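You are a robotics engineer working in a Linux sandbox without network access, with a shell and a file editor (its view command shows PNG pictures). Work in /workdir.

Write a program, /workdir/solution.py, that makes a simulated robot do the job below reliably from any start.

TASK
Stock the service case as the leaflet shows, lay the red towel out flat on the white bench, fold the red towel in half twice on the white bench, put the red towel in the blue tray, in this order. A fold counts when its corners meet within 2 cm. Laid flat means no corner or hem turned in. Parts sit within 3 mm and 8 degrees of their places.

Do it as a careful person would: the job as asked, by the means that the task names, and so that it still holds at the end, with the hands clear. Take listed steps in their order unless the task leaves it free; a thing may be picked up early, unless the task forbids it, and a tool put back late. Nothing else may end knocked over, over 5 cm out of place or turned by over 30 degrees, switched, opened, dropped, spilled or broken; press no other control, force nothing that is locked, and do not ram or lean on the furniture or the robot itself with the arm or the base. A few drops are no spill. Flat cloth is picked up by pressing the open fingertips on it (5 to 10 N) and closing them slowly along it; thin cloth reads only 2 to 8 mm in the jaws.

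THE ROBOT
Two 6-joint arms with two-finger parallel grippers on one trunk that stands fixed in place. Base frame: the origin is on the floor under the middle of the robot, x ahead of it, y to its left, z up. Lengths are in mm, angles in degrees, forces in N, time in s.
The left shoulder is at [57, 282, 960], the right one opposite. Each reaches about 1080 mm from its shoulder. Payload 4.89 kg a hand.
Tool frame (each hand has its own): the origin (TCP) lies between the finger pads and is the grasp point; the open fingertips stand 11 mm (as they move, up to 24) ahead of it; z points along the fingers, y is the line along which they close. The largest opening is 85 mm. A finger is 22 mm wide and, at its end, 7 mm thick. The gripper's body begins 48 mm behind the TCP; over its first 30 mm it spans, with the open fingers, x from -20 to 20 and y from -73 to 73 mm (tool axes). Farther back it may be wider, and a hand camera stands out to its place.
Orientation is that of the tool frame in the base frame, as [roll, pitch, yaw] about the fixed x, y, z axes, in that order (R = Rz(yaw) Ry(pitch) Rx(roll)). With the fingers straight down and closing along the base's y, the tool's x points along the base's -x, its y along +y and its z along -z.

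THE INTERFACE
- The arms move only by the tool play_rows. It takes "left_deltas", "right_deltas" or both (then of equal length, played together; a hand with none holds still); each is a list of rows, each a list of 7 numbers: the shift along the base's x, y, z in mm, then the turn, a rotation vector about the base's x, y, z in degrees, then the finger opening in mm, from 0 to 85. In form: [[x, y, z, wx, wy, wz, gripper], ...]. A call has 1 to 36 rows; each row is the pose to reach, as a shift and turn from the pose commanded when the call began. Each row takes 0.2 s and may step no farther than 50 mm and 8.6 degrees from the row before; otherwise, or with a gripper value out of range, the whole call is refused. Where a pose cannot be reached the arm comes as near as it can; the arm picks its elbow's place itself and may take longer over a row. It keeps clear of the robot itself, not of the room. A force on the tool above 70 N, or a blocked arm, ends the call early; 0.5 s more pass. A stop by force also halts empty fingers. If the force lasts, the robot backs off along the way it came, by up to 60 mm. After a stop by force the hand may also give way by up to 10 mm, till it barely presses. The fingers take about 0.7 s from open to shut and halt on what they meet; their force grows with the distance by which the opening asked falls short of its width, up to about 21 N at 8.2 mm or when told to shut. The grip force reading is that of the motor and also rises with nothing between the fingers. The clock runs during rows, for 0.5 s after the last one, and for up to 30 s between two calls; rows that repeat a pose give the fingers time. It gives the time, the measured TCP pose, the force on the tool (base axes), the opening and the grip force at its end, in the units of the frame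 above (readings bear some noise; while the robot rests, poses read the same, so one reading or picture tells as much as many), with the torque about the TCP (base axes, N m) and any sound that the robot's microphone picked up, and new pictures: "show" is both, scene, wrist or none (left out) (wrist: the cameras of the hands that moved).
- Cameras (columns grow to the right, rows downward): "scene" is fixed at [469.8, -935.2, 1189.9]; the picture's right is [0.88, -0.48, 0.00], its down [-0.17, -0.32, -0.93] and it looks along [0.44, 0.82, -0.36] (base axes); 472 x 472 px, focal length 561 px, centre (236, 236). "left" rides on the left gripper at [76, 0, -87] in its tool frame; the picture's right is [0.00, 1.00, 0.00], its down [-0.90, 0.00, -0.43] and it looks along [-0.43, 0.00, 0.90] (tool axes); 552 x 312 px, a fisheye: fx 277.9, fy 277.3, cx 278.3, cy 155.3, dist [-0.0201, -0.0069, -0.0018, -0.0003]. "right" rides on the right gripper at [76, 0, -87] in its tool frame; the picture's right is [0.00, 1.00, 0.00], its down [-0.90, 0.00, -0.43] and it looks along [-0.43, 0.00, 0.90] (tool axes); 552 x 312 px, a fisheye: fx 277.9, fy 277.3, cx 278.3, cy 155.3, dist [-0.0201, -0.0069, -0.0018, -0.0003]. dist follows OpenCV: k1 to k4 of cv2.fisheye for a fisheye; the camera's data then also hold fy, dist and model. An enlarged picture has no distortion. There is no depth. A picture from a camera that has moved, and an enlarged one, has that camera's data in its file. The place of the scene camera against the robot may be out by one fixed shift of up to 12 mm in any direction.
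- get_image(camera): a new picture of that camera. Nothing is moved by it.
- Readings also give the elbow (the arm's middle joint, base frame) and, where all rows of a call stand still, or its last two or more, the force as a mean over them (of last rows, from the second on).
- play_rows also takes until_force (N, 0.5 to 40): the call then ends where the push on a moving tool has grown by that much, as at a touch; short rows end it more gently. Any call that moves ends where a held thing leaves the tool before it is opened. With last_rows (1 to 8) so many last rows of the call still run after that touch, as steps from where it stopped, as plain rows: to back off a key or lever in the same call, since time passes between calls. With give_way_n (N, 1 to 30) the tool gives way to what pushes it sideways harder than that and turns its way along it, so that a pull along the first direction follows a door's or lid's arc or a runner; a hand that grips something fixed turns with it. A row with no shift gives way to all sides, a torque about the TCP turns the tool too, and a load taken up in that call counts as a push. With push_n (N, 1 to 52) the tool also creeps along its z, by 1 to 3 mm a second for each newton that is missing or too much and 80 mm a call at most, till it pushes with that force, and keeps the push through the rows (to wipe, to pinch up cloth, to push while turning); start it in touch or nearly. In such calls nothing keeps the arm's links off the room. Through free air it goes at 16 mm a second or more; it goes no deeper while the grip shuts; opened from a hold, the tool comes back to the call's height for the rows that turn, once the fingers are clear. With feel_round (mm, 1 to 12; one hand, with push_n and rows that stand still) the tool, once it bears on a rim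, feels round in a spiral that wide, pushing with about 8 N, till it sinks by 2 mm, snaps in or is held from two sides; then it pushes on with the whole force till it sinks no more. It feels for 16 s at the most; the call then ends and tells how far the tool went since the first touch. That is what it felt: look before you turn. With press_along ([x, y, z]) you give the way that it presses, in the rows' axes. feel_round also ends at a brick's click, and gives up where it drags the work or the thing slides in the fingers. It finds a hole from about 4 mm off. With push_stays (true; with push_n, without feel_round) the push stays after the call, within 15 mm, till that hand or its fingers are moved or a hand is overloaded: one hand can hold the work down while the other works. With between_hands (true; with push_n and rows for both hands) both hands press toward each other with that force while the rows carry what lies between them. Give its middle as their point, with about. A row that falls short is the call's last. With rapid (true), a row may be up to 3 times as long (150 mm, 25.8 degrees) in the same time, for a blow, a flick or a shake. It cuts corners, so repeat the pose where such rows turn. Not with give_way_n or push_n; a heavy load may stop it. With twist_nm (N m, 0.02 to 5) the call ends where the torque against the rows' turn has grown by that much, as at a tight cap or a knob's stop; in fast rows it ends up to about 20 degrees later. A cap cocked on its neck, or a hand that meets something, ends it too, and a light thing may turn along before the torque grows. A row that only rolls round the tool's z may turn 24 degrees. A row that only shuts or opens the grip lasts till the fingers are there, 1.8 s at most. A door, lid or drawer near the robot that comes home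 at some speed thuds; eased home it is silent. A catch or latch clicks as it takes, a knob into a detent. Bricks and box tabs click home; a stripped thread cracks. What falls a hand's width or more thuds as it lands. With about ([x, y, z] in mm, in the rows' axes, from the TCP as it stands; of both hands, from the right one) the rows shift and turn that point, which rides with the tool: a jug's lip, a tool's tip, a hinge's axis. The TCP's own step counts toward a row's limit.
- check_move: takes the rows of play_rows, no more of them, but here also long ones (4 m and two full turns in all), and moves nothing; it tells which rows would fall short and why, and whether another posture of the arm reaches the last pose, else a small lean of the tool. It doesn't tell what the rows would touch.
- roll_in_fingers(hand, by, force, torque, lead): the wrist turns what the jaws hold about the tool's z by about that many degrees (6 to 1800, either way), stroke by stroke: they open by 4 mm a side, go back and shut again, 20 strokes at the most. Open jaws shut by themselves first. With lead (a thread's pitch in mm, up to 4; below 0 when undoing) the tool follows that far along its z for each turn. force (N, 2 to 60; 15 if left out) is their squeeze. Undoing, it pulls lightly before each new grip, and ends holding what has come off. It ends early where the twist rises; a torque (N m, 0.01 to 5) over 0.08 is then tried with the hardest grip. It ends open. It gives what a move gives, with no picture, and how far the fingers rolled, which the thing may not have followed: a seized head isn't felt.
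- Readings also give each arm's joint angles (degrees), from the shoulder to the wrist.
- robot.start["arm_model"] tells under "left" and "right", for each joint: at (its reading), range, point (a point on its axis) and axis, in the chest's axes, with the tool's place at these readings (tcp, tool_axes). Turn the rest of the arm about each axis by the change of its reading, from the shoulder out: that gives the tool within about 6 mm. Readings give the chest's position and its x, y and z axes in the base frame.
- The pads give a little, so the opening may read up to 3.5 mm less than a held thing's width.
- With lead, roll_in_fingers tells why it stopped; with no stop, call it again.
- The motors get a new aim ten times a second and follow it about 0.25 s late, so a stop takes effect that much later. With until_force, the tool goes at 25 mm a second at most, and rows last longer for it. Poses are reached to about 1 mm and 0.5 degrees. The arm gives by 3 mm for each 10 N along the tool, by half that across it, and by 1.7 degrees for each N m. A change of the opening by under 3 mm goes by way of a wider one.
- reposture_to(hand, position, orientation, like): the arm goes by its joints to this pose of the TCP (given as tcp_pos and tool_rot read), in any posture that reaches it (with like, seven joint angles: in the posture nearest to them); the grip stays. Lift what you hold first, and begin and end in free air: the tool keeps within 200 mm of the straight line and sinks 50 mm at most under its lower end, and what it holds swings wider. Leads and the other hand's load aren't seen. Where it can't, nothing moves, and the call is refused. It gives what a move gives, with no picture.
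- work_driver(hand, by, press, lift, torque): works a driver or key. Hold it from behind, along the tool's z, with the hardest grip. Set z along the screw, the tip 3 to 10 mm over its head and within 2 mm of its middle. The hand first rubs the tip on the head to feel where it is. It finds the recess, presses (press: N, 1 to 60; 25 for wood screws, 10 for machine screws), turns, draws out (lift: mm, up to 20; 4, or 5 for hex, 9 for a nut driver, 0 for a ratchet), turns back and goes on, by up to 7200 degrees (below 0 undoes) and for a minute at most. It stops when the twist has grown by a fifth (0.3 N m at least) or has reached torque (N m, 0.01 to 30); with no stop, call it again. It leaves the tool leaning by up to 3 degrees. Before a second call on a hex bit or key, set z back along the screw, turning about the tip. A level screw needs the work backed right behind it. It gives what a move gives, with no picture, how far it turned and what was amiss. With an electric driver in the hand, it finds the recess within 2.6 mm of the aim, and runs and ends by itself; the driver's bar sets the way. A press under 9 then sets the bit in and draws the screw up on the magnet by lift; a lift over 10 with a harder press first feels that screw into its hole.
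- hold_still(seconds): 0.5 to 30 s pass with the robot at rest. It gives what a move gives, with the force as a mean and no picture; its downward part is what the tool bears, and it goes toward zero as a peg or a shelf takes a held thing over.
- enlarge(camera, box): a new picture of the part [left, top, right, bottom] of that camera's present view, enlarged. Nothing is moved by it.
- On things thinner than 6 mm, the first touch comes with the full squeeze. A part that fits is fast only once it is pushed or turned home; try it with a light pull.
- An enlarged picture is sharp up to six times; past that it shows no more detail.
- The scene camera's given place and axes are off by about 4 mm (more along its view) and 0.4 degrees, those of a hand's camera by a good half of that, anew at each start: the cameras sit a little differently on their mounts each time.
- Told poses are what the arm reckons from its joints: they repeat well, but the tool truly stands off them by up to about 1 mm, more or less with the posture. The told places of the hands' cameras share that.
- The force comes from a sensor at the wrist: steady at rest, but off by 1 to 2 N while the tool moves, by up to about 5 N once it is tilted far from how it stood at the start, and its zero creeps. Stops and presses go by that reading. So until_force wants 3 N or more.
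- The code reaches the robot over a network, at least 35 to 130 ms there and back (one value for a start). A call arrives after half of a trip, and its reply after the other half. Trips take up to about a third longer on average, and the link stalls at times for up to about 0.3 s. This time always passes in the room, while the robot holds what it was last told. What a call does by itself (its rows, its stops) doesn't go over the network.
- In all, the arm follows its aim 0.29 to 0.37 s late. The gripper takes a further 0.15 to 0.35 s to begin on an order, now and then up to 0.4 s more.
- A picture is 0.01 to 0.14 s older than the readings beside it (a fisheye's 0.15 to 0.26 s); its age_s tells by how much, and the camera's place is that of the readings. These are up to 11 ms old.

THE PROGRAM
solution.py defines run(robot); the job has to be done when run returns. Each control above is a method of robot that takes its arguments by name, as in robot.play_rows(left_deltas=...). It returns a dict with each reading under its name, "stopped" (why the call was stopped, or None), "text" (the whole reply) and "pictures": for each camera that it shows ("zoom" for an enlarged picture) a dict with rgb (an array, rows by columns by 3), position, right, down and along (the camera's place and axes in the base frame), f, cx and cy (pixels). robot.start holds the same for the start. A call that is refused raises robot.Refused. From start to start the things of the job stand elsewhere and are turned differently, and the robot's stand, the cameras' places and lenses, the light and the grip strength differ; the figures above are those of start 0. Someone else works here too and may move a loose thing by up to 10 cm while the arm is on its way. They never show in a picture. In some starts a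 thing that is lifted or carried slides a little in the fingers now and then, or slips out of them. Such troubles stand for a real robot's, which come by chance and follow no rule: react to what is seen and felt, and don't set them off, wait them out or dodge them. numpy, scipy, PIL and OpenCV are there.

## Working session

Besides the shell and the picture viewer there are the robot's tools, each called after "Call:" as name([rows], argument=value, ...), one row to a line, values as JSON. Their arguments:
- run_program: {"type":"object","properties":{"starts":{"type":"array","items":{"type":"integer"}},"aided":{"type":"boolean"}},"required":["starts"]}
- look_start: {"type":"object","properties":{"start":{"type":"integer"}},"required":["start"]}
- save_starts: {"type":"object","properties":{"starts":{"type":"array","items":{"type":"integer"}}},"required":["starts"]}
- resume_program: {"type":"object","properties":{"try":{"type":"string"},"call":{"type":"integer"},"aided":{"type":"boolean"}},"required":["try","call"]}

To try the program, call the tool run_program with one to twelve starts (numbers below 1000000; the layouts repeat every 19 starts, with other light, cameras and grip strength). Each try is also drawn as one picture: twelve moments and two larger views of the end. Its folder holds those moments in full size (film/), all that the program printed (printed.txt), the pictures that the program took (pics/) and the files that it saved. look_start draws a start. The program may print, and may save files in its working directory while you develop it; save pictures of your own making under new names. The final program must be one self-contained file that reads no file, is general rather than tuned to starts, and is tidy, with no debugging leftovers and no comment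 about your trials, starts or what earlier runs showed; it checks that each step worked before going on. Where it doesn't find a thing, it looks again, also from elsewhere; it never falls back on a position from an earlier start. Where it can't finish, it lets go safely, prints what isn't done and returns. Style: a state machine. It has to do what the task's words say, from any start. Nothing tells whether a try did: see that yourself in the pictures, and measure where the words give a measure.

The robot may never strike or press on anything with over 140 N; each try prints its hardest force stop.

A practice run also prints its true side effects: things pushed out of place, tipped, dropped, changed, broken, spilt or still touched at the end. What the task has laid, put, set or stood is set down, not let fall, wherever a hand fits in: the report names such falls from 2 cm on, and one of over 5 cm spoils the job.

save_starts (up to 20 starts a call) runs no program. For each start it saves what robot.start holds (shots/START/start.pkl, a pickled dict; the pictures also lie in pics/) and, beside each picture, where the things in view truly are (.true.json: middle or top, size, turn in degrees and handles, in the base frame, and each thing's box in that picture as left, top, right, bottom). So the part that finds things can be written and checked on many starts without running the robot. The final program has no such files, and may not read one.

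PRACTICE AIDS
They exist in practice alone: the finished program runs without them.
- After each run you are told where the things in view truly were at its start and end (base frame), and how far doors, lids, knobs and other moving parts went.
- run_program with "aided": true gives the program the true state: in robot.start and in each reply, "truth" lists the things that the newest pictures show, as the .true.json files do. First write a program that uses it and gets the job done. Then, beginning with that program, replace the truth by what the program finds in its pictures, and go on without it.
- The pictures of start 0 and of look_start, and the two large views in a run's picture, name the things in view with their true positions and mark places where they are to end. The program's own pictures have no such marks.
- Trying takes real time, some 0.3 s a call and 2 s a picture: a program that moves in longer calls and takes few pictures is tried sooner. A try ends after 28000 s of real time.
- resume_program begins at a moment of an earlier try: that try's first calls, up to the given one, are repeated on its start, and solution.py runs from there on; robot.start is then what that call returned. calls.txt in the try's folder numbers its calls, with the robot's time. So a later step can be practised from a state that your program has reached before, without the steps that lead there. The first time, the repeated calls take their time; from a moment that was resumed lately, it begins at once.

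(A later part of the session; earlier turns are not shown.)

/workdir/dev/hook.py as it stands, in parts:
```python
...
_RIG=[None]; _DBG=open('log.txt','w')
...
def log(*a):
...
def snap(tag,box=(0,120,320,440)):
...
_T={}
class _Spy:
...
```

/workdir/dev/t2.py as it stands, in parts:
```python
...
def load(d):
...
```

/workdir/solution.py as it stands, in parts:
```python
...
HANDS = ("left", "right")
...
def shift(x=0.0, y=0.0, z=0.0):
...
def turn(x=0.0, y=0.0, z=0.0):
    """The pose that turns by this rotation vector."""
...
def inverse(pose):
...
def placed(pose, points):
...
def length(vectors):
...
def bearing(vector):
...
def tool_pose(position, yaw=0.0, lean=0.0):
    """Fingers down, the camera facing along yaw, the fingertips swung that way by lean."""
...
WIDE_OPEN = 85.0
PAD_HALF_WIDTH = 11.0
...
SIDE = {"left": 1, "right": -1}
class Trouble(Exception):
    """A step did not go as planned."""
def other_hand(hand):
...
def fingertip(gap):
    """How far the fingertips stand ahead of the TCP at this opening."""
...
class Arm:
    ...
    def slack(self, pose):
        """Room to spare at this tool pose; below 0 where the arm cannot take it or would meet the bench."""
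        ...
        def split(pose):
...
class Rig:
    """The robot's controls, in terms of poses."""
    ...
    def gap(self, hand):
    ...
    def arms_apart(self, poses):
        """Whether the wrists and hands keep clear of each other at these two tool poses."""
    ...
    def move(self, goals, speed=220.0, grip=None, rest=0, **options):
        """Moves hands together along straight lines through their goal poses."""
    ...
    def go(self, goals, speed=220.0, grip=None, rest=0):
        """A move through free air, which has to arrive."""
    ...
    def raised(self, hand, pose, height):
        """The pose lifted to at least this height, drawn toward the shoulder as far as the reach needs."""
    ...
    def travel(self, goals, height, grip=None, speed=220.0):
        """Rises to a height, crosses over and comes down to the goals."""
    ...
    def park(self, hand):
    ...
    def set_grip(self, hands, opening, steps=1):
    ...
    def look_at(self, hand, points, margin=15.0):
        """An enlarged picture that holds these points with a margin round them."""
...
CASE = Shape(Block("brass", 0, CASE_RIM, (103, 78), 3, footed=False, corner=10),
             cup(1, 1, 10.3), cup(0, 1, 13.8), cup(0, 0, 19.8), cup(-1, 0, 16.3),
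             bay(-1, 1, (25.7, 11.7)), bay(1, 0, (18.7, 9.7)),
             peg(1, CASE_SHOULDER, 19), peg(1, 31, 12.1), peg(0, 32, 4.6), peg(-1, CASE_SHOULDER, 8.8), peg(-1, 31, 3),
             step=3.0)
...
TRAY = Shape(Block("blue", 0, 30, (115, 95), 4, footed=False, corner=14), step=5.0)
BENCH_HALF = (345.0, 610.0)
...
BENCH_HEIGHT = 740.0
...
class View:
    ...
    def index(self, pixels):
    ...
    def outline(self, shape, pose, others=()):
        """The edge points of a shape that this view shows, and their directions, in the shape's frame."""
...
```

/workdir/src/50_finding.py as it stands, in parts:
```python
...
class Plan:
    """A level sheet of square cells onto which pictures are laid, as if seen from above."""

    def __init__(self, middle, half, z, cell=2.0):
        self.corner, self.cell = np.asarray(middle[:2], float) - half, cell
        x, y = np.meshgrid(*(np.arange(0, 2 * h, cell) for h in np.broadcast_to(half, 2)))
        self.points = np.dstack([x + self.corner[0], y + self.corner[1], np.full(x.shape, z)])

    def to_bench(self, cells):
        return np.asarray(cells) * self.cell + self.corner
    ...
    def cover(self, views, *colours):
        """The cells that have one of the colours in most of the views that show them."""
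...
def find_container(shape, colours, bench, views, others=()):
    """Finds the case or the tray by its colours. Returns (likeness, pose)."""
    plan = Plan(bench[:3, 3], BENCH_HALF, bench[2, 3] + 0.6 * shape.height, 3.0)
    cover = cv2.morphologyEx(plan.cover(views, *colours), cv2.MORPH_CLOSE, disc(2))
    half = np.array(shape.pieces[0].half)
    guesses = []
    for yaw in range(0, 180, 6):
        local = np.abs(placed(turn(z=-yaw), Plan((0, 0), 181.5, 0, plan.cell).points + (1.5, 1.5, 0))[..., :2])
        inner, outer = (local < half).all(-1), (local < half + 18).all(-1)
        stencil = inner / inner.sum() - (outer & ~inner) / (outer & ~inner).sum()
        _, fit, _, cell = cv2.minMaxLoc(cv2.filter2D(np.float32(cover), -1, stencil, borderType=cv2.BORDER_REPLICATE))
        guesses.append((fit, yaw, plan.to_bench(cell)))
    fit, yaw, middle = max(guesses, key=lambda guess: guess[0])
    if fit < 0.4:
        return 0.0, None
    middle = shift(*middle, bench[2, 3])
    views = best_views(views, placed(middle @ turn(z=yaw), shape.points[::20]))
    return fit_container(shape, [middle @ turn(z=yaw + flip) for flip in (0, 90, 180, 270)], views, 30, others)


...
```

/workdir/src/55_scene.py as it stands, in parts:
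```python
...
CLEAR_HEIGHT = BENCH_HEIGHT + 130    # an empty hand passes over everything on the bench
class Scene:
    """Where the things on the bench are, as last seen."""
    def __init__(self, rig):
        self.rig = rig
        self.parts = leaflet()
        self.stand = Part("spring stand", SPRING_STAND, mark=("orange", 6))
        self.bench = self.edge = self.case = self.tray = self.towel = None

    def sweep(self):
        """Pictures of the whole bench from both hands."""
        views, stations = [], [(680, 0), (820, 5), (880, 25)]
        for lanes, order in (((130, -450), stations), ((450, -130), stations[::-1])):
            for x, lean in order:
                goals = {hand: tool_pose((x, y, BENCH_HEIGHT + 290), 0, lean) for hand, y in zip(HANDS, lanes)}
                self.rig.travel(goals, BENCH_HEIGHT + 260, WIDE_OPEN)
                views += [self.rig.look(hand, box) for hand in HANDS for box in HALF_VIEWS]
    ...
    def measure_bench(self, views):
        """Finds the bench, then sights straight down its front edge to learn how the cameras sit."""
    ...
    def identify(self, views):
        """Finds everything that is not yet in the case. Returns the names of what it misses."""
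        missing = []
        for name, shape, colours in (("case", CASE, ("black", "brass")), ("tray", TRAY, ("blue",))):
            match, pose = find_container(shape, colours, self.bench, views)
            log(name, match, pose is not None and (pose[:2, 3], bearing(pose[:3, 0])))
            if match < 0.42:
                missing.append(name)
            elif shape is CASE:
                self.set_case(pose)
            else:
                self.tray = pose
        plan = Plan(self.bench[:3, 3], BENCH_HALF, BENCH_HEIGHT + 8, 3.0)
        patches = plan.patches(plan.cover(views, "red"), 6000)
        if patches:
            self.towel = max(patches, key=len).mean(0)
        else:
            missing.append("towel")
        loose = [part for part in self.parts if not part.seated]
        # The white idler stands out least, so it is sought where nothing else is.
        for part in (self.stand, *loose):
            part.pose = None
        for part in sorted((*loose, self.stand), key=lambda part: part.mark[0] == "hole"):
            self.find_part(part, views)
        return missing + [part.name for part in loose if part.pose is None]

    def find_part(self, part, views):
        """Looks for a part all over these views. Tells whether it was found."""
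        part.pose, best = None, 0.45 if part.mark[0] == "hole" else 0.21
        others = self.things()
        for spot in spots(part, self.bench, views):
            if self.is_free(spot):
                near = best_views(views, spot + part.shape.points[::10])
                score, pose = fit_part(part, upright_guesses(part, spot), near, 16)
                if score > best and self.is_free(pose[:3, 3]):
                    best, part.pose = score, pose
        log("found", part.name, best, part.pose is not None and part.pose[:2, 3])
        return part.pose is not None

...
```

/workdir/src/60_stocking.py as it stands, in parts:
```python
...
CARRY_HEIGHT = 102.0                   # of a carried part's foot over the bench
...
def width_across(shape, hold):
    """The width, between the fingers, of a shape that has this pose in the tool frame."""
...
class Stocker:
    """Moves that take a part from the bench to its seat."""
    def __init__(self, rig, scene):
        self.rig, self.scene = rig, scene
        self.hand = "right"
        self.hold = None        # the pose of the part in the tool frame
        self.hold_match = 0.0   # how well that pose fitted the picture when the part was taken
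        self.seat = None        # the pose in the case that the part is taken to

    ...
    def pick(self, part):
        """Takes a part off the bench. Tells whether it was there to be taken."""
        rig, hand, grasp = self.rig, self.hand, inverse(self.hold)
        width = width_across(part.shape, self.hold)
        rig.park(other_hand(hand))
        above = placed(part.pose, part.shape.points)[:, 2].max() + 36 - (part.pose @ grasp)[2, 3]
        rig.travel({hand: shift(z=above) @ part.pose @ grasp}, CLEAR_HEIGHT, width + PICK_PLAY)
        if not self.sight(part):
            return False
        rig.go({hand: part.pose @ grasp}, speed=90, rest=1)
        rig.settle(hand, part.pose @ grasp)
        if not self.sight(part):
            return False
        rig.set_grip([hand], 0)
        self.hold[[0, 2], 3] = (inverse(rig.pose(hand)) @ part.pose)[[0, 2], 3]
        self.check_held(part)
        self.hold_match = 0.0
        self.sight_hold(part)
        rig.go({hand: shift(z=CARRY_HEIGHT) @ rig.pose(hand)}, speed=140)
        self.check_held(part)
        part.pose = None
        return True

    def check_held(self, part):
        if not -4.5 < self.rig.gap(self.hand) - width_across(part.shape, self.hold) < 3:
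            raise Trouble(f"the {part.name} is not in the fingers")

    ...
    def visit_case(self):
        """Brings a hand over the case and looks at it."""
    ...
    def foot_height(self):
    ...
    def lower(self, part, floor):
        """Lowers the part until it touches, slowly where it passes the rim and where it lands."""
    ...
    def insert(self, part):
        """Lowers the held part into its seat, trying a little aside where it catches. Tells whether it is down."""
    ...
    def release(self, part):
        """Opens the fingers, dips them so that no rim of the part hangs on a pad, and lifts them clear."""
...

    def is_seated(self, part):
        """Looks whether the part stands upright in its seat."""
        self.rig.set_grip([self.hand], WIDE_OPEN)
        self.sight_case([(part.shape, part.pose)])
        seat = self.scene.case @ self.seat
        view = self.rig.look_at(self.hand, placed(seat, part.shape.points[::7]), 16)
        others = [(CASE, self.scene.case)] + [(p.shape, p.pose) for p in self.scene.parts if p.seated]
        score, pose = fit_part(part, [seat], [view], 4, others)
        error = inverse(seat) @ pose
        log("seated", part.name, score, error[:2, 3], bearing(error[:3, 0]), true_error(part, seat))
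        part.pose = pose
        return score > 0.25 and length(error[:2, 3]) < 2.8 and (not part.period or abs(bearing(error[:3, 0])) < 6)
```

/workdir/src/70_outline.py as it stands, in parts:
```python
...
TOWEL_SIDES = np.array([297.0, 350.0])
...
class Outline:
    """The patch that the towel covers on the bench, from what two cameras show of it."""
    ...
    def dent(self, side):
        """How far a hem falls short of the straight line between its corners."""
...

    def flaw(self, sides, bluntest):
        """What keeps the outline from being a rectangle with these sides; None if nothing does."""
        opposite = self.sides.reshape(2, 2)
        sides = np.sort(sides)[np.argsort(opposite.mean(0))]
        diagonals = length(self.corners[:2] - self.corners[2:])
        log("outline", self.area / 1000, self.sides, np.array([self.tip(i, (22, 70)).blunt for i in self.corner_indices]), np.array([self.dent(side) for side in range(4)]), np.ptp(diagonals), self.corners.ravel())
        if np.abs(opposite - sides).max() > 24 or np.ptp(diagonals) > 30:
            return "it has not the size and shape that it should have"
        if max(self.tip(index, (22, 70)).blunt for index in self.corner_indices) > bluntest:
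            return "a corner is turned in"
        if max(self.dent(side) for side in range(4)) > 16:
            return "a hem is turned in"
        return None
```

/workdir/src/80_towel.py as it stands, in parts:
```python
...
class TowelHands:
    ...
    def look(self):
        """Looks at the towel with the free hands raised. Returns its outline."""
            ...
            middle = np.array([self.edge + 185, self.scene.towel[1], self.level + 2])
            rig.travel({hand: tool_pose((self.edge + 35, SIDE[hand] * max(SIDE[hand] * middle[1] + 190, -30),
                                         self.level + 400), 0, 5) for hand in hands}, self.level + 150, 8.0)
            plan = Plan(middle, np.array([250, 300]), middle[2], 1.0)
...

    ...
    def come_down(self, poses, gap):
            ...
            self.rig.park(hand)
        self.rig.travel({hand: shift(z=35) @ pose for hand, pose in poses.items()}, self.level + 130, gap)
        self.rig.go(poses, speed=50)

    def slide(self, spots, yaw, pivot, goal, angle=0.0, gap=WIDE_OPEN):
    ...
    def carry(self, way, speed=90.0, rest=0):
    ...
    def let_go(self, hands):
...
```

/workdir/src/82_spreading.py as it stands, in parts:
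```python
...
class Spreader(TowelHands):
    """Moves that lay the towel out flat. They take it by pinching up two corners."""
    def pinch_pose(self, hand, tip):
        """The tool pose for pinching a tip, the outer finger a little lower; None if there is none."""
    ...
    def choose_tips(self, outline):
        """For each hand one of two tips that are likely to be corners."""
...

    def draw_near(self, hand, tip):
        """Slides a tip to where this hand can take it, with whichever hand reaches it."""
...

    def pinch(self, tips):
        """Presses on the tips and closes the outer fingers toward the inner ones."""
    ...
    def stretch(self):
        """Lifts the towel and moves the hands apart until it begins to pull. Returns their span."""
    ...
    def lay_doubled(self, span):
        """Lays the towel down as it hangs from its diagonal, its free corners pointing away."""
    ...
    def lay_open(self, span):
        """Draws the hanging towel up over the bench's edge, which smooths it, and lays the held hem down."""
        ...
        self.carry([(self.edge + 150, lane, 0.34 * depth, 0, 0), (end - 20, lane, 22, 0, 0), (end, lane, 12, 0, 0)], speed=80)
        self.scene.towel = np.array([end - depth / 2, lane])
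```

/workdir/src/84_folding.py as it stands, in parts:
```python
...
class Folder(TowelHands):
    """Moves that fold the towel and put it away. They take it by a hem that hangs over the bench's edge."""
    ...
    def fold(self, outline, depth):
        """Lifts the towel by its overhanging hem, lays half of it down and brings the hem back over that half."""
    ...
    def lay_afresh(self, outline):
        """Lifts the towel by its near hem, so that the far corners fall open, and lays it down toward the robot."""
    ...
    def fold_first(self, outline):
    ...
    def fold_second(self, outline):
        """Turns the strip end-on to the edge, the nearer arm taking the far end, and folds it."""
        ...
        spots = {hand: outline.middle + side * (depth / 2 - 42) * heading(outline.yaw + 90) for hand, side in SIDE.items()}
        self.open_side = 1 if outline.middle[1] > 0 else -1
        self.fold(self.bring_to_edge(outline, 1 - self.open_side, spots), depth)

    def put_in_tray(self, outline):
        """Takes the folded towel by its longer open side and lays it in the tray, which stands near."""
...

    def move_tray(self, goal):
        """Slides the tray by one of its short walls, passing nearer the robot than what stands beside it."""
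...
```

View /workdir/v/m.png

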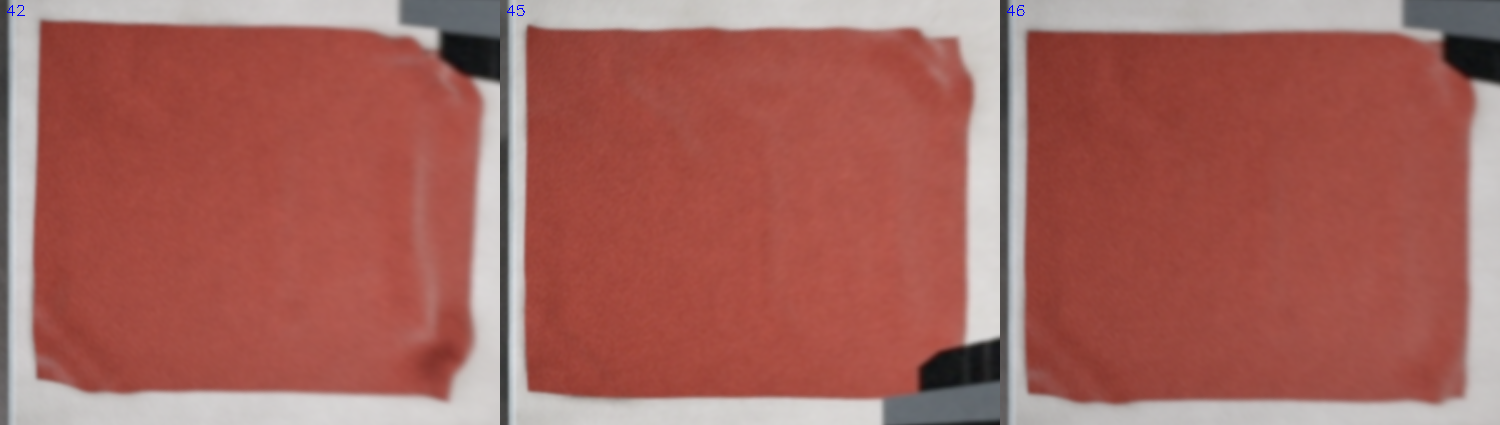

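```bash
cd /workdir && python3 - <<'E'
p='src/80_towel.py'; s=open(p).read()
s=s.replace("(self.edge + 35, SIDE","(self.edge + 5, SIDE").replace("self.level + 400), 0, 5)","self.level + 450), 0, 12)")
s=s.replace("        self.rig.go(poses, speed=50)\n","        self.rig.move(poses, speed=25, until_force=8)\n")
s=s.replace("shift(z=35) @ pose for hand, pose in poses.items()}","shift(z=32) @ pose for hand, pose in poses.items()}")
open(p,'w').write(s)

p='src/84_folding.py'; s=open(p).read()
a=s.index('    def move_tray')
s=s[:a]+'\n'
open(p,'w').write(s)

p='src/55_scene.py'; s=open(p).read()
s=s.replace('''        self.bench = self.edge = self.case = self.tray = self.towel = None

    def sweep(self):
        """Pictures of the whole bench from both hands."""
        views, stations = [], [(680, 0), (820, 5), (880, 25)]
        for lanes, order in (((130, -450), stations), ((450, -130), stations[::-1])):
            for x, lean in order:
                goals = {hand: tool_pose((x, y, BENCH_HEIGHT + 290), 0, lean) for hand, y in zip(HANDS, lanes)}
''','''        self.bench = self.case = self.tray = None
        self.edge = None     # x of the bench's front edge
        self.towel = None    # x and y of the towel's middle
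        self.lane = None     # y of the middle of the place where the towel is worked on
        self.viewpoints = itertools.cycle([(0, 0, 0), (-55, 60, -15), (-30, -60, -25)])

    def sweep(self):
        """Pictures of the whole bench from both hands, each time from other places."""
        views, stations, offset = [], [(680, 0), (820, 5), (880, 25)], shift(*next(self.viewpoints))
        for tracks, order in (((130, -450), stations), ((450, -130), stations[::-1])):
            for x, lean in order:
                goals = {hand: offset @ tool_pose((x, y, BENCH_HEIGHT + 290), 0, lean) for hand, y in zip(HANDS, tracks)}
''')
s=s.replace('sorted((*loose, self.stand), key','sorted((self.stand, *loose), key').replace('else 0.21','else 0.18')
open(p,'w').write(s)

p='src/60_stocking.py'; s=open(p).read()
s=s.replace('''        self.check_held(part)
        part.pose = None
        return True''','''        self.check_held(part)
        return True''').replace('''        self.check_held(part)
        self.hold_match = 0.0
''','''        self.taken_from, part.pose, self.hold_match = part.pose, None, 0.0
        self.check_held(part)
''').replace('''        self.seat = None ''','''        self.taken_from = None  # the pose in which the part stood
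        self.seat = None ''')
s=s.replace('''    def check_held(self, part):
        if not -4.5 < self.rig.gap(self.hand) - width_across(part.shape, self.hold) < 3:
''','''    def holds(self, part):
        rig, hand = self.rig, self.hand
        return rig.grip[hand] == 0 and -4.5 < rig.gap(hand) - width_across(part.shape, self.hold) < 3

    def check_held(self, part):
        if not self.holds(part):
''')
s=s.replace('''    def is_seated''','''    def put_back(self, part):
        """Stands the held part where it was taken from."""
        goal = shift(z=12) @ self.taken_from @ inverse(self.hold)
        self.rig.travel({self.hand: goal}, goal[2, 3] + CARRY_HEIGHT - 12, speed=120)
        self.lower(part, self.foot_height() - 12)
        self.release(part)

    def is_seated''')
open(p,'w').write(s)
E
cat > src/86_tray.py <<'E'
# ---------------------------------------------------------------- the tray

class TrayMover:
    """Slides the tray out of the towel's way, within reach of both hands, and back to its place."""

    def __init__(self, rig, scene):
        self.rig, self.scene = rig, scene
        self.home = None    # where the tray stood before it was first moved

    def sight(self):
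        """Sees where the tray is now. Returns the picture."""
        rig, scene, middle = self.rig, self.scene, self.scene.tray[:3, 3]
        hand = "left" if middle[1] > 0 else "right"
        rig.park(other_hand(hand))
        goal = rig.raised(hand, tool_pose(middle - (120, 0, 0), 0, 12), BENCH_HEIGHT + 290)
        rig.travel({hand: goal}, BENCH_HEIGHT + 170, WIDE_OPEN)
        view = rig.look_at(hand, middle, 230)
        match, pose = find_container(TRAY, ("blue",), scene.bench, [view])
        log("tray", match, pose is not None and (pose[:2, 3], int(bearing(pose[:3, 0]))))
        if match < 0.42:
            raise Trouble("the tray is not where it was")
        scene.tray = pose
        return view

    def choose_grasp(self, way):
        """A hand, and its pose on one of the short walls, that can follow the tray along this way."""
        wall = TRAY.pieces[0].half[0] - 2
        for lean, along, hand, end, facing in itertools.product(range(0, 41, 4), (0, 50), HANDS, (1, -1), (1, -1)):
            tips = (end * wall, -facing * along, 9 + PAD_HALF_WIDTH * np.sin(np.radians(lean)))
            grasp = tool_pose(tips, 90 * facing, lean) @ shift(z=-fingertip(4))
            if all(self.rig.arm[hand].slack(pose @ grasp) > 3 for pose in way):
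                log("tray grasp", lean, along, hand, end, facing)
                return hand, grasp
        raise Trouble("the tray is out of reach")

    def slide_to(self, goal):
        """Slides the tray from where it was just seen, passing nearer the robot than what stands beside it."""
        rig, tray = self.rig, self.scene.tray
        goal = goal @ turn(z=180 * (goal[:3, 0] @ tray[:3, 0] < 0))
        nearer, farther = sorted((tray, goal), key=lambda pose: pose[0, 3])
        way = [tray, shift(x=max(nearer[0, 3] - farther[0, 3], -140)) @ farther, goal]
        hand, grasp = self.choose_grasp(way)
        rig.park(other_hand(hand))
        rig.travel({hand: shift(z=32) @ tray @ grasp}, CLEAR_HEIGHT, 20.0)
        if rig.move({hand: tray @ grasp}, speed=25, until_force=8):
            raise Trouble("the fingers met the tray's rim")
        rig.set_grip([hand], 0)
        if not 0.8 < rig.gap(hand) < 9:
            raise Trouble("the tray's wall is not in the fingers")
        self.home = tray if self.home is None else self.home
        self.scene.tray = goal
        rig.go({hand: [shift(z=0.7) @ pose @ grasp for pose in way[1:]]}, speed=80, rest=1)
        rig.set_grip([hand], 14)
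        rig.go({hand: shift(z=50) @ rig.pose(hand)}, speed=100)
        self.sight()
        if length((self.scene.tray - goal)[:2, 3]) > 15:
            raise Trouble("the tray did not follow the hand")

    def holds_towel(self):
        """Looks whether the folded towel lies within the tray's walls."""
        view, tray = self.sight(), self.scene.tray
        plan = Plan(tray[:3, 3], 190.0, tray[2, 3] + 10)
        patches = plan.patches(plan.cover([view], "red"), 0.19 * TOWEL_SIDES.prod())
        if not patches:
            return False
        inside = placed(inverse(tray), np.pad(patches[0], ((0, 0), (0, 1))))[:, :2]
        log("in tray", inside.min(0), inside.max(0), cv2.contourArea(np.float32(inside)))
        return (np.abs(inside) < np.add(TRAY.pieces[0].half, 4)).all()


E
cat > src/90_job.py <<'E'
# ---------------------------------------------------------------- the state machine

class Job:
    """Each state is a method that does one step, checks it and returns the next state."""

    def __init__(self, robot):
        self.troubles = (Trouble, robot.Refused)
        self.rig = Rig(robot)
        self.scene = Scene(self.rig)
        self.stocker, self.tray = Stocker(self.rig, self.scene), TrayMover(self.rig, self.scene)
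        self.spreader = self.folder = None
        self.part = None       # the part that is being stocked
        self.outline = None    # of the towel, as last seen
        self.steps_done = 0
        # For each state: how often it may be entered, and the state that follows when it meets trouble.
        self.rules = {
            self.survey: (14, self.survey),
            self.take_part: (26, self.put_part_back),
            self.seat_part: (20, self.put_part_back),
            self.put_part_back: (12, self.survey),
            self.make_room: (4, self.make_room),
            self.spread_towel: (16, self.drop_towel),
            self.smooth_towel: (10, self.drop_towel),
            self.fold_once: (5, self.drop_towel),
            self.fold_again: (5, self.drop_towel),
            self.fetch_tray: (6, self.fetch_tray),
            self.fill_tray: (3, self.drop_towel),
            self.return_tray: (4, self.return_tray),
            self.drop_towel: (10, self.spread_towel),
        }

    def run(self, state):
        visits = Counter()
        while state and visits[state] < self.rules[state][0]:
            visits[state] += 1
            note_state(self, state)
            try:
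                state = state()
            except self.troubles as trouble:
                print(f"{state.__name__}: {trouble}"); log("TROUBLE", trouble); snap("trouble")
                state = self.rules[state][1]
        for hand in HANDS:
            self.rig.park(hand)
        print("NOT DONE" if state else "done")

    def survey(self):
        scene = self.scene
        views = scene.sweep()
        if scene.bench is None:
            scene.measure_bench(views)
        missing = scene.identify(views)
        if missing:
            raise Trouble("not found: " + ", ".join(missing))
        self.stocker.visit_case()
        return self.take_part

    def take_part(self):
        self.part = next((part for part in self.scene.parts if not part.seated), None)
        if self.part is None:
            return self.make_room
        self.stocker.choose_grasp(self.part)
        return self.seat_part if self.stocker.pick(self.part) else self.survey

    def seat_part(self):
        stocker, part = self.stocker, self.part
        stocker.carry(part)
        if not stocker.insert(part):
            raise Trouble(f"the {part.name} does not go into its seat")
        stocker.release(part)
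        part.seated = stocker.is_seated(part)
        return self.take_part if part.seated else self.survey

    def put_part_back(self):
        if self.stocker.holds(self.part):
            self.stocker.put_back(self.part)
        return self.survey

    def make_room(self):
        scene = self.scene
        self.spreader, self.folder = Spreader(self.rig, scene), Folder(self.rig, scene)
        scene.lane = max(placed(scene.case, CASE.points)[:, 1].max() + 205, 30)
        self.tray.sight()
        rim = placed(scene.tray, TRAY.points)
        if ((rim[:, 0] < scene.edge + 395) & (np.abs(rim[:, 1] - scene.lane) < 215)).any():
            y = max(scene.tray[1, 3], min(scene.case[1, 3] + 495, scene.bench[1, 3] + BENCH_HALF[1] - 130))
            self.tray.slide_to(shift(scene.edge + 500, y, scene.bench[2, 3]) @ turn(z=90))
        return self.spread_towel

    def spread_towel(self):
        spreader = self.spreader
        self.outline = spreader.look()
        snap("look")
        if self.outline.offers_near_hem():
            return self.smooth_towel
        tips = spreader.choose_tips(self.outline)
        awkward = spreader.awkward_hand(tips)
        if awkward:
            spreader.draw_near(awkward, tips[awkward])
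        else:
            spreader.spread(tips)
        return self.spread_towel

    def smooth_towel(self):
        self.folder.lay_afresh(self.outline)
        self.outline = self.folder.look()
        snap("flat")
        flaw = self.outline.flaw(TOWEL_SIDES, 13)
        if flaw:
            raise Trouble(f"the towel is not flat: {flaw}")
        return self.fold_once

    def fold_once(self):
        self.folder.fold_first(self.outline)
        self.check_fold(self.outline.sides[3], self.outline.sides[0])
        return self.fold_again

    def fold_again(self):
        self.folder.fold_second(self.outline)
        self.check_fold(self.outline.sides[0], self.outline.sides[3])
        return self.fetch_tray

    def check_fold(self, kept, halved):
        self.outline = self.folder.look()
        snap("folded")
        flaw = self.outline.flaw((kept, halved / 2), 20)
        if flaw:
            raise Trouble(f"the fold is not true: {flaw}")

    def fetch_tray(self):
        scene = self.scene
        self.tray.sight()
        self.tray.slide_to(shift(self.outline.points[:, 0].max() + 115, scene.lane, scene.bench[2, 3]) @ turn(z=90))
        return self.fill_tray

    def fill_tray(self):
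        self.folder.put_in_tray(self.folder.look())
        snap("in tray")
        if not self.tray.holds_towel():
            raise Trouble("the towel does not lie within the tray")
        return self.return_tray

    def return_tray(self):
        self.tray.sight()
        self.tray.slide_to(self.tray.home)
        snap("end")

    def drop_towel(self):
        for hands in (self.spreader, self.folder):
            hands.set_down()
        return self.spread_towel


def run(robot):
    job = Job(robot)
    job.run(job.survey)
E
python3 - <<'E'
p='/workdir/src/70_outline.py'; s=open(p).read()
s=s.replace('''    def flaw(''','''    def offers_near_hem(self):
        """Whether the towel lies mostly open with one whole hem toward the robot."""
        ends = [self.tip(self.corner_indices[corner], (22, 70)) for corner in (0, 3)]
        log("near hem", self.area / 1000, self.sides[3], [round(e.blunt) for e in ends], self.dent(3))
        return (self.area > 0.85 * TOWEL_SIDES.prod() and np.abs(TOWEL_SIDES - 8 - self.sides[3]).min() < 18
                and max(end.blunt for end in ends) < 11 and self.dent(3) < 12)

    def flaw(''')
open(p,'w').write(s)
p='/workdir/src/82_spreading.py'; s=open(p).read()
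s=s.replace('''    def draw_near''','''    def awkward_hand(self, tips):
        """The hand that cannot take its tip where that lies; None if both can."""
        poses = {hand: self.pinch_pose(hand, tip) for hand, tip in tips.items()}
        for hand, pose in poses.items():
            if pose is None:
                return hand
        return None if self.rig.arms_apart(poses) else max(HANDS, key=lambda hand: tips[hand].point[0])

    def draw_near''')
s=s.rstrip('\n')+'''

    def free_corner(self, hand):
        """The corner of the doubled towel that lies farthest from the fold."""
        held = self.rig.pose(other_hand(hand))
        tips = [tip for tip in self.look().tips() if 190 < length(tip.point - held[:2, 3]) < 350]
        log("free", [(np.int_(t.point), round(float(t.quality), 2)) for t in tips])
        for tip in sorted(tips, key=lambda tip: -tip.point[0] - 40 * tip.quality):
            pose = self.pinch_pose(hand, tip)
            if pose is not None and self.rig.arms_apart({hand: pose, other_hand(hand): held}):
                return tip
        raise Trouble("the doubled towel shows no free corner")

    def spread(self, tips):
        """Takes two tips and lays the towel open; if they lie across it, one hand first changes to a third corner."""
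        self.pinch(tips)
        span = self.stretch()
        self.scene.towel = np.array([self.edge + 170, self.scene.lane])
        if span > TOWEL_SIDES.max() - 55:
            hand = max(HANDS, key=lambda hand: self.rig.gap(hand) - 2 * tips[hand].quality + 9 * (hand == "left"))
            self.lay_doubled(span)
            self.let_go([hand])
            self.pinch({hand: self.free_corner(hand)})
            span = self.stretch()
        self.lay_open(span)
        self.let_go(HANDS)


'''
s=s.replace("        self.scene.towel = np.array([end - depth / 2, lane])\n","")
open(p,'w').write(s)
p='/workdir/src/80_towel.py'; s=open(p).read()
s=s.rstrip('\n')+'''

    def set_down(self):
        """Lays down whatever of the towel still hangs from a hand, drawing it out toward that hand's side."""
        rig, lane = self.rig, self.scene.lane
        hands = sorted(self.holds, key=rig.gap)
        for hand in hands:
            if hand == hands[-1] and rig.gap(hand) > 0.5 and rig.pose(hand)[2, 3] > self.level + 80:
                self.holds = {hand: tool_pose((0, 0, 0))}
                self.carry([(self.edge + 150, lane - SIDE[hand] * 60, 400, 0, 0), (self.edge + 130, lane + SIDE[hand] * 170, 12, 0, 0)])
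                self.scene.towel = np.array([self.edge + 150, lane])
            self.let_go([hand])
            rig.park(hand)


'''
open(p,'w').write(s)
p='/workdir/src/50_finding.py'; s=open(p).read()
s=s.replace("if fit < 0.4:","if fit < 0.2:")
open(p,'w').write(s)
E
cd /workdir; cat >> dev/hook.py <<'E'
_C=[0]; _STATES={}
_sg=_Spy.__getattr__
def _counted(s,n):
    if n not in('start','Refused'): _C[0]+=1
    return _sg(s,n)
_Spy.__getattr__=_counted
_note=_Spy.note
def _moved(s,rep):
    if isinstance(rep,dict) and _RIG[0] and min(_RIG[0].grip.values())>0:
        for t in rep.get('truth') or []:
            o=_T.get(t['name'])
            if o and 'centre' in t and 'centre' in o and abs(t['centre'][2]-o['centre'][2])<3 and length(np.subtract(t['centre'],o['centre']))>20 and 'towel' not in t['name']: log('MOVED',t['name'],o['centre'],t['centre'])
    return _note(s,rep)
_Spy.note=_moved
def note_state(job,state):
    log('STATE',state.__name__,'call',_C[0]); sc=job.scene
    _STATES[_C[0]]=_pk.dumps(dict(state=state.__name__,scene={k:getattr(sc,k) for k in 'bench case tray edge towel lane'.split()},parts=[(p.pose,p.seated) for p in (*sc.parts,sc.stand)],
        rig={k:getattr(job.rig,k) for k in 'mount mount_error balance grip'.split()},start={k:v for k,v in job.rig.robot.start.items() if k!='pictures'} if not _START else _START,
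        lens={h:{k:(v if k!='rgb' else v.shape) for k,v in job.rig.lens[h].items()} for h in HANDS},home=job.tray.home,open_side=getattr(job.folder,'open_side',1),outline=job.outline and job.outline.__dict__))
    _pk.dump(_STATES,open('states.pkl','wb'))
_START={}
def resume_job(robot,run,call,state=None):
    import glob
    S=_pk.loads(_pk.load(open(glob.glob('/workdir/runs/'+run+'*/states.pkl')[0],'rb'))[call]); now=dict(robot.start); _START.update(S['start']); _C[0]=call
    robot.start.update(S['start']); robot.start['pictures']={h:dict(l,rgb=np.full(l['rgb'],128,np.uint8)) for h,l in S['lens'].items()}
    job=Job(robot); job.rig.__dict__.update(S['rig']); job.rig.reading=now; sc=job.scene; sc.__dict__.update(S['scene']); job.tray.home=S['home']
    for p,(a,b) in zip((*sc.parts,sc.stand),S['parts']): p.pose,p.seated=a,b
    if sc.lane is not None: job.spreader,job.folder=Spreader(job.rig,sc),Folder(job.rig,sc); job.folder.open_side=S['open_side']
    if S['outline']: job.outline=Outline.__new__(Outline); job.outline.__dict__.update(S['outline'])
    return job,getattr(job,state or S['state'])
E
cat > dev/res.sh <<'E'
#!/bin/sh
# res.sh run call [state]
cd /workdir; echo "
def run(robot):
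    job,state=resume_job(robot,'$1',$2,'$3' or None); job.run(state)" > /tmp/res.py; dev/mk.sh /tmp/res.py
E
chmod +x dev/res.sh; dev/mk.sh; python3 -m pyflakes solution.py 2>/dev/null | head
```

```text
(no output)
```

Call:
run_program(starts=[39,46,49,56], aided=true)

```text
start 39: the program ran to its end; ended at 745 s after 432 calls; force stops 0; side effects: none; picture: runs/034_start39/film.png
truly, at the start (base frame, mm): service case middle [914.0, -401.0, 756.0], turned 98.0 degrees; belt carton middle [660.0, -487.0, 775.0], turned -102.0 degrees; rod oil bottle middle [696.0, -93.0, 778.0], turned 159.0 degrees; swab tube middle [813.0, -169.0, 781.0], turned -68.0 degrees; spare feed motor middle [883.0, -123.0, 769.0], turned -146.0 degrees; grease pot middle [774.0, -358.0, 758.0], turned -99.0 degrees; fuse carton middle [648.0, -161.0, 760.0], turned 15.0 degrees; flanged idler middle [754.0, -468.0, 749.0], turned -153.0 degrees; idler spring middle [725.0, -166.0, 761.0], turned 46.0 degrees; small tape roll middle [713.0, -272.0, 749.0], turned 177.0 degrees; red towel middle [751.0, 323.0, 760.0], its own corners [[713.0, 338.0, 741.0], [693.0, 201.0, 742.0], [776.0, 234.0, 776.0], [816.0, 439.0, 741.0]], 34% lying open; white bench top [945.0, 50.0, 740.0], turned -90.0 degrees; blue tray top [1107.0, 302.0, 744.0], turned -85.0 degrees; spring stand middle [655.0, -375.0, 749.0], turned 0.0 degrees
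truly, at the end (base frame, mm): service case middle [914.0, -401.0, 756.0], turned 98.0 degrees; belt carton middle [877.0, -472.0, 780.0], turned -81.0 degrees; rod oil bottle middle [867.0, -408.0, 783.0], turned 101.0 degrees; swab tube middle [858.0, -345.0, 786.0], turned -89.0 degrees; spare feed motor middle [924.0, -465.0, 774.0], turned -165.0 degrees; grease pot middle [913.0, -402.0, 763.0], turned -82.0 degrees; fuse carton middle [904.0, -339.0, 765.0], turned 99.0 degrees; flanged idler middle [969.0, -458.0, 766.0], turned -151.0 degrees; idler spring middle [960.0, -395.0, 766.0], turned 38.0 degrees; small tape roll middle [951.0, -330.0, 766.0], turned -141.0 degrees; red towel middle [1101.0, 302.0, 748.0], its own corners [[1029.0, 381.0, 751.0], [1021.0, 370.0, 747.0], [1025.0, 382.0, 747.0], [1022.0, 384.0, 745.0]], 27% lying open; white bench top [945.0, 50.0, 740.0], turned -90.0 degrees; blue tray top [1104.0, 301.0, 744.0], turned -85.0 degrees; spring stand middle [655.0, -375.0, 749.0], turned 0.0 degrees
done

start 46: the program ran to its end; ended at 1147 s after 663 calls; force stops 0; side effects: none; picture: runs/034_start46/film.png
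truly, at the start (base frame, mm): service case middle [956.0, -264.0, 756.0], turned 83.0 degrees; belt carton middle [857.0, -3.0, 775.0], turned -86.0 degrees; rod oil bottle middle [663.0, -467.0, 778.0], turned -65.0 degrees; swab tube middle [788.0, -216.0, 781.0], turned -106.0 degrees; spare feed motor middle [798.0, -31.0, 769.0], turned -167.0 degrees; grease pot middle [724.0, -243.0, 758.0], turned 128.0 degrees; fuse carton middle [978.0, -431.0, 760.0], turned 169.0 degrees; flanged idler middle [709.0, -399.0, 749.0], turned 109.0 degrees; idler spring middle [616.0, -469.0, 761.0], turned -134.0 degrees; small tape roll middle [664.0, -83.0, 749.0], turned -78.0 degrees; red towel middle [717.0, 402.0, 759.0], its own corners [[696.0, 431.0, 741.0], [645.0, 311.0, 741.0], [715.0, 321.0, 767.0], [818.0, 500.0, 741.0]], 28% lying open; white bench top [945.0, 50.0, 740.0], turned -90.0 degrees; blue tray top [994.0, 432.0, 744.0], turned -95.0 degrees; spring stand middle [655.0, -375.0, 749.0], turned 0.0 degrees
truly, at the end (base frame, mm): service case middle [956.0, -264.0, 756.0], turned 83.0 degrees; belt carton middle [902.0, -322.0, 780.0], turned -97.0 degrees; rod oil bottle middle [909.0, -258.0, 783.0], turned -30.0 degrees; swab tube middle [917.0, -195.0, 786.0], turned -98.0 degrees; spare feed motor middle [948.0, -328.0, 774.0], turned 168.0 degrees; grease pot middle [956.0, -263.0, 763.0], turned 83.0 degrees; fuse carton middle [963.0, -200.0, 765.0], turned -97.0 degrees; flanged idler middle [994.0, -333.0, 766.0], turned 106.0 degrees; idler spring middle [1002.0, -270.0, 766.0], turned -105.0 degrees; small tape roll middle [1010.0, -206.0, 766.0], turned -94.0 degrees; red towel middle [892.0, 26.0, 751.0], its own corners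 [[947.0, -93.0, 741.0], [808.0, 56.0, 760.0], [954.0, 205.0, 770.0], [802.0, -24.0, 741.0]], 33% lying open; white bench top [945.0, 50.0, 740.0], turned -90.0 degrees; blue tray top [994.0, 432.0, 744.0], turned -95.0 degrees; spring stand middle [655.0, -375.0, 749.0], turned 0.0 degrees
SHORT 471.9 ['stopped in row 8 (right hand): the held thing left the tool; the commanded pose is now the measured one'] stopped in row 8 (right hand): the held thing left the tool; the commanded pose is now the measured one
spread_towel: stopped in row 8 (right hand): the held thing left the tool; the commanded pose is now the measured one
spread_towel: the towel is not in the fingers
SHORT 639.4 ['stopped in row 8 (right hand): the held thing left the tool; the commanded pose is now the measured one'] stopped in row 8 (right hand): the held thing left the tool; the commanded pose is now the measured one
spread_towel: stopped in row 8 (right hand): the held thing left the tool; the commanded pose is now the measured one
NOT DONE

start 49: the program ran to its end; ended at 1135 s after 687 calls; force stops 0; side effects: none; picture: runs/034_start49/film.png
truly, at the start (base frame, mm): service case middle [928.0, -350.0, 756.0], turned -67.0 degrees; belt carton middle [689.0, -427.0, 775.0], turned -10.0 degrees; rod oil bottle middle [862.0, -645.0, 778.0], turned -120.0 degrees; swab tube middle [783.0, -355.0, 781.0], turned -78.0 degrees; spare feed motor middle [690.0, -362.0, 769.0], turned 6.0 degrees; grease pot middle [675.0, -258.0, 758.0], turned -176.0 degrees; fuse carton middle [963.0, -558.0, 760.0], turned 84.0 degrees; flanged idler middle [829.0, -556.0, 749.0], turned -10.0 degrees; idler spring middle [727.0, -179.0, 761.0], turned -46.0 degrees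; small tape roll middle [753.0, -543.0, 749.0], turned 121.0 degrees; red towel middle [722.0, 265.0, 760.0], its own corners [[701.0, 274.0, 741.0], [651.0, 168.0, 742.0], [713.0, 186.0, 763.0], [831.0, 377.0, 741.0]], 28% lying open; white bench top [945.0, -100.0, 740.0], turned -90.0 degrees; blue tray top [973.0, 114.0, 744.0], turned -101.0 degrees; spring stand middle [655.0, -525.0, 749.0], turned 0.0 degrees
truly, at the end (base frame, mm): service case middle [928.0, -350.0, 756.0], turned -67.0 degrees; belt carton middle [946.0, -272.0, 780.0], turned -67.0 degrees; rod oil bottle middle [971.0, -331.0, 783.0], turned -109.0 degrees; swab tube middle [996.0, -391.0, 786.0], turned -68.0 degrees; spare feed motor middle [903.0, -290.0, 774.0], turned 17.0 degrees; grease pot middle [927.0, -350.0, 763.0], turned 113.0 degrees; fuse carton middle [953.0, -409.0, 765.0], turned 112.0 degrees; flanged idler middle [860.0, -309.0, 766.0], turned -2.0 degrees; idler spring middle [884.0, -368.0, 766.0], turned -66.0 degrees; small tape roll middle [909.0, -427.0, 766.0], turned 142.0 degrees; red towel middle [873.0, 34.0, 750.0], its own corners [[930.0, 189.0, 741.0], [744.0, 13.0, 741.0], [958.0, -73.0, 744.0], [765.0, 53.0, 746.0]], 38% lying open; white bench top [945.0, -100.0, 740.0], turned -90.0 degrees; blue tray top [1097.0, 145.0, 744.0], turned -90.0 degrees; spring stand middle [655.0, -525.0, 749.0], turned 0.0 degrees
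spread_towel: the towel is not in the fingers
spread_towel: the towel is not in the fingers
spread_towel: the towel is not in the fingers
NOT DONE

start 56: the program ran to its end; ended at 1511 s after 962 calls; force stops 0; side effects: none; picture: runs/034_start56/film.png
truly, at the start (base frame, mm): service case middle [896.0, -84.0, 756.0], turned 91.0 degrees; belt carton middle [864.0, -272.0, 775.0], turned -15.0 degrees; rod oil bottle middle [962.0, -305.0, 778.0], turned -171.0 degrees; swab tube middle [769.0, -190.0, 781.0], turned -91.0 degrees; spare feed motor middle [775.0, -353.0, 769.0], turned 47.0 degrees; grease pot middle [771.0, -136.0, 758.0], turned -134.0 degrees; fuse carton middle [763.0, -261.0, 760.0], turned -62.0 degrees; flanged idler middle [652.0, -115.0, 749.0], turned 36.0 degrees; idler spring middle [670.0, -16.0, 761.0], turned 138.0 degrees; small tape roll middle [691.0, -220.0, 749.0], turned -59.0 degrees; red towel middle [749.0, 323.0, 762.0], its own corners [[725.0, 361.0, 741.0], [669.0, 236.0, 741.0], [712.0, 235.0, 773.0], [846.0, 418.0, 741.0]], 27% lying open; white bench top [945.0, 50.0, 740.0], turned -90.0 degrees; blue tray top [1003.0, 287.0, 744.0], turned -76.0 degrees; spring stand middle [655.0, -375.0, 749.0], turned 0.0 degrees
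truly, at the end (base frame, mm): service case middle [901.0, -72.0, 756.0], turned 90.0 degrees; belt carton middle [854.0, -136.0, 780.0], turned 90.0 degrees; rod oil bottle middle [854.0, -73.0, 783.0], turned -137.0 degrees; swab tube middle [853.0, -9.0, 786.0], turned -135.0 degrees; spare feed motor middle [901.0, -136.0, 774.0], turned 71.0 degrees; grease pot middle [901.0, -72.0, 763.0], turned -90.0 degrees; fuse carton middle [901.0, -8.0, 765.0], turned -90.0 degrees; flanged idler middle [948.0, -136.0, 766.0], turned 22.0 degrees; idler spring middle [947.0, -72.0, 766.0], turned 122.0 degrees; small tape roll middle [948.0, -8.0, 766.0], turned -53.0 degrees; red towel middle [723.0, 194.0, 759.0], its own corners [[779.0, 288.0, 741.0], [701.0, 60.0, 741.0], [794.0, 218.0, 769.0], [749.0, 248.0, 741.0]], 24% lying open; white bench top [945.0, 50.0, 740.0], turned -90.0 degrees; blue tray top [1102.0, 424.0, 744.0], turned -90.0 degrees; spring stand middle [655.0, -375.0, 749.0], turned 0.0 degrees
seat_part: the belt carton does not go into its seat
SHORT 333.3 [] None
seat_part: the right hand did not get where it was sent
seat_part: the belt carton does not go into its seat
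spread_towel: the towel is not in the fingers
SHORT 1489.2 ['stopped in row 3 (left hand): the held thing left the tool; the commanded pose is now the measured one'] stopped in row 3 (left hand): the held thing left the tool; the commanded pose is now the measured one
spread_towel: stopped in row 3 (left hand): the held thing left the tool; the commanded pose is now the measured one
NOT DONE
```

```bash
cd /workdir; cat > dev/tl.sh <<'E'
#!/bin/sh
# towel log: run [first line count]
sed -n '/STATE make_room/,$p' /workdir/runs/$1*/log.txt | awk '$3=="pull"{p=$4":"$5; next} $3=="stretched"{print $0,p; next} {print}' | sed 's/array//g; s/[()'"'"']//g; s/  */ /g; s/\[ /[/g' | grep -v "near hem" | cut -c1-${4:-150} | tail -n +${2:-1} | head -${3:-30}
E
chmod +x dev/tl.sh; for s in 46 49 56; do echo == $s; dev/tl.sh 034_start$s 1 200 130| grep -v "STATE\|tray\|tips" | head -16; done
```

```text
== 46
361.4 v121 look [[696,431,741],[645,311,741],[715,321,767],[818,500,741]], 0.28 [8.4, 7.7]
373.8 v121 pinched [[695,434,741],[684,319,741],[710,322,751],[789,476,741]], 0.25 [2.4, 3.1]
393.3 v121 stretched [[667,40,903],[727,-86,1075],[767,-35,922],[704,194,1059]], 0.29 [2.4, 2.9] 265:1.6
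411.5 v123 look [[664,35,741],[897,-78,741],[733,-37,741],[871,195,741]], 0.42 [7.2, 7.9]
424.8 v123 pinched [[661,33,741],[899,-79,747],[744,-40,741],[858,154,741]], 0.38 [2.9, 4.1]
435.4 v123 stretched [[662,37,923],[756,-71,1062],[720,-31,915],[704,169,1068]], 0.23 [2.9, 4.1] 226.11:1.6
454.5 v125 look [[735,32,741],[983,-46,741],[782,-36,742],[933,171,741]], 0.39 [7.7, 7.9]
467.8 v125 pinched [[778,23,741],[983,-46,741],[783,-33,746],[926,177,741]], 0.36 [3.1, 1.2]
471.9 v125 TROUBLE stopped in row 8 right hand: the held thing left the tool; the commanded pose is now the measured one
471.9 v125 trouble [[777,145,741],[944,-22,741],[815,172,741],[844,183,948]], 0.22 [3.1, 0.0]
499.9 v127 look [[672,72,741],[788,5,741],[737,92,742],[695,235,741]], 0.29 [7.2, 7.9]
512.1 v127 pinched [[665,74,741],[780,24,741],[737,93,741],[717,196,741]], 0.25 [2.4, 4.3]
527.7 v127 stretched [[647,14,963],[703,-96,1040],[695,21,869],[711,174,1060]], 0.27 [2.4, 4.3] 245:1.4
546.6 v129 look [[797,26,742],[912,-114,741],[724,61,741],[935,175,741]], 0.44 [8.9, 8.9]
559.3 v129 pinched [[797,18,743],[912,-114,741],[758,58,741],[920,176,741]], 0.4 [4.3, 0.0]
559.3 v129 TROUBLE the towel is not in the fingers
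== 49
397.1 v148 look [[701,274,741],[651,168,742],[713,186,763],[831,377,741]], 0.28 [7.3, 7.3]
408.9 v148 pinched [[701,275,741],[695,176,747],[713,188,748],[803,345,741]], 0.24 [2.3, 5.0]
432.3 v148 stretched [[667,39,898],[731,-124,1080],[759,-68,926],[712,190,1066]], 0.29 [2.3, 4.0] 295:1.55
451.2 v150 look [[667,30,742],[916,-124,744],[738,-68,750],[891,192,741]], 0.45 [7.3, 8.2]
463.6 v150 pinched [[665,31,742],[919,-92,744],[740,-71,748],[876,148,741]], 0.4 [2.3, 3.6]
477.0 v150 stretched [[664,19,911],[771,-87,1085],[715,-79,915],[722,166,1070]], 0.25 [2.3, 3.6] 262.73:1.05
495.5 v152 look [[683,16,742],[933,-66,741],[723,-73,749],[903,164,741]], 0.41 [8.9, 7.3]
508.0 v152 pinched [[683,13,743],[933,-66,741],[741,-44,754],[875,126,741]], 0.36 [2.6, 2.0]
518.9 v152 stretched [[644,-68,1030],[686,-117,884],[771,118,808],[713,140,1071]], 0.22 [2.6, 2.0] 205:1.25
537.8 v154 look [[834,-67,746],[753,-136,748],[763,90,741],[932,148,741]], 0.5 [7.6, 7.3]
550.9 v154 pinched [[836,-63,747],[771,-94,741],[764,90,741],[923,134,741]], 0.46 [3.3, 3.3]
569.9 v154 stretched [[735,-10,1038],[717,-136,1066],[670,8,903],[698,205,1077]], 0.27 [3.3, 3.3] 309.62:1.15
584.7 v155 free [[812, 53], 0.34, [659, 194], 0.22, [606, 148], 0.25]
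596.9 v155 pinched [[759,21,772],[651,-140,741],[799,-21,741],[633,186,741]], 0.36 [4.0, 3.3]
607.2 v155 stretched [[731,117,1104],[718,-90,1067],[656,-105,855],[658,90,856]], 0.2 [3.6, 3.3] 216.15:2.25
626.1 v157 look [[969,123,744],[954,-99,741],[681,-127,746],[683,99,750]], 0.77 [7.6, 8.2]
== 56
856.4 v226 look [[725,361,741],[669,236,741],[712,235,773],[846,418,741]], 0.27 [8.4, 8.4]
869.1 v226 pinched [[710,367,741],[683,236,742],[722,245,756],[821,387,741]], 0.27 [2.8, 2.5]
891.1 v226 stretched [[685,338,851],[735,55,1041],[713,97,1088],[706,372,1063]], 0.23 [2.8, 2.5] 285:3.5
909.5 v228 look [[627,300,741],[868,53,741],[881,94,762],[877,370,741]], 0.59 [7.8, 8.4]
937.0 v230 look [[635,370,741],[670,31,741],[708,53,768],[868,288,741]], 0.6 [9.6, 8.4]
948.2 v230 pinched [[654,362,741],[695,76,741],[712,75,763],[869,281,741]], 0.56 [0.0, 3.7]
948.2 v230 TROUBLE the towel is not in the fingers
948.2 v230 trouble [[654,362,741],[695,76,741],[712,75,763],[869,281,741]], 0.56 [0.0, 3.7]
967.1 v232 look [[654,362,741],[678,48,741],[704,59,760],[869,281,741]], 0.58 [8.1, 7.1]
979.2 v232 pinched [[674,326,741],[664,66,741],[684,93,779],[869,281,741]], 0.52 [1.9, 4.0]
993.3 v232 stretched [[715,385,1069],[684,97,1038],[685,102,1107],[746,266,875]], 0.26 [1.6, 4.0] 256.7:1.35
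1017.0 v234 look [[901,375,757],[844,125,741],[869,78,759],[702,240,754]], 0.34 [7.8, 8.1]
1029.2 v234 pinched [[851,356,775],[835,138,741],[848,128,759],[702,241,754]], 0.31 [4.3, 4.0]
1039.8 v234 stretched [[707,353,1106],[671,122,1062],[688,109,1096],[695,283,876]], 0.16 [4.3, 4.0] 224.03:2.9
1059.2 v236 look [[976,351,772],[880,133,741],[905,91,747],[751,266,753]], 0.35 [8.7, 8.4]
1085.7 v238 look [[870,264,784],[700,89,741],[723,49,752],[725,273,754]], 0.28 [8.7, 8.4]
```

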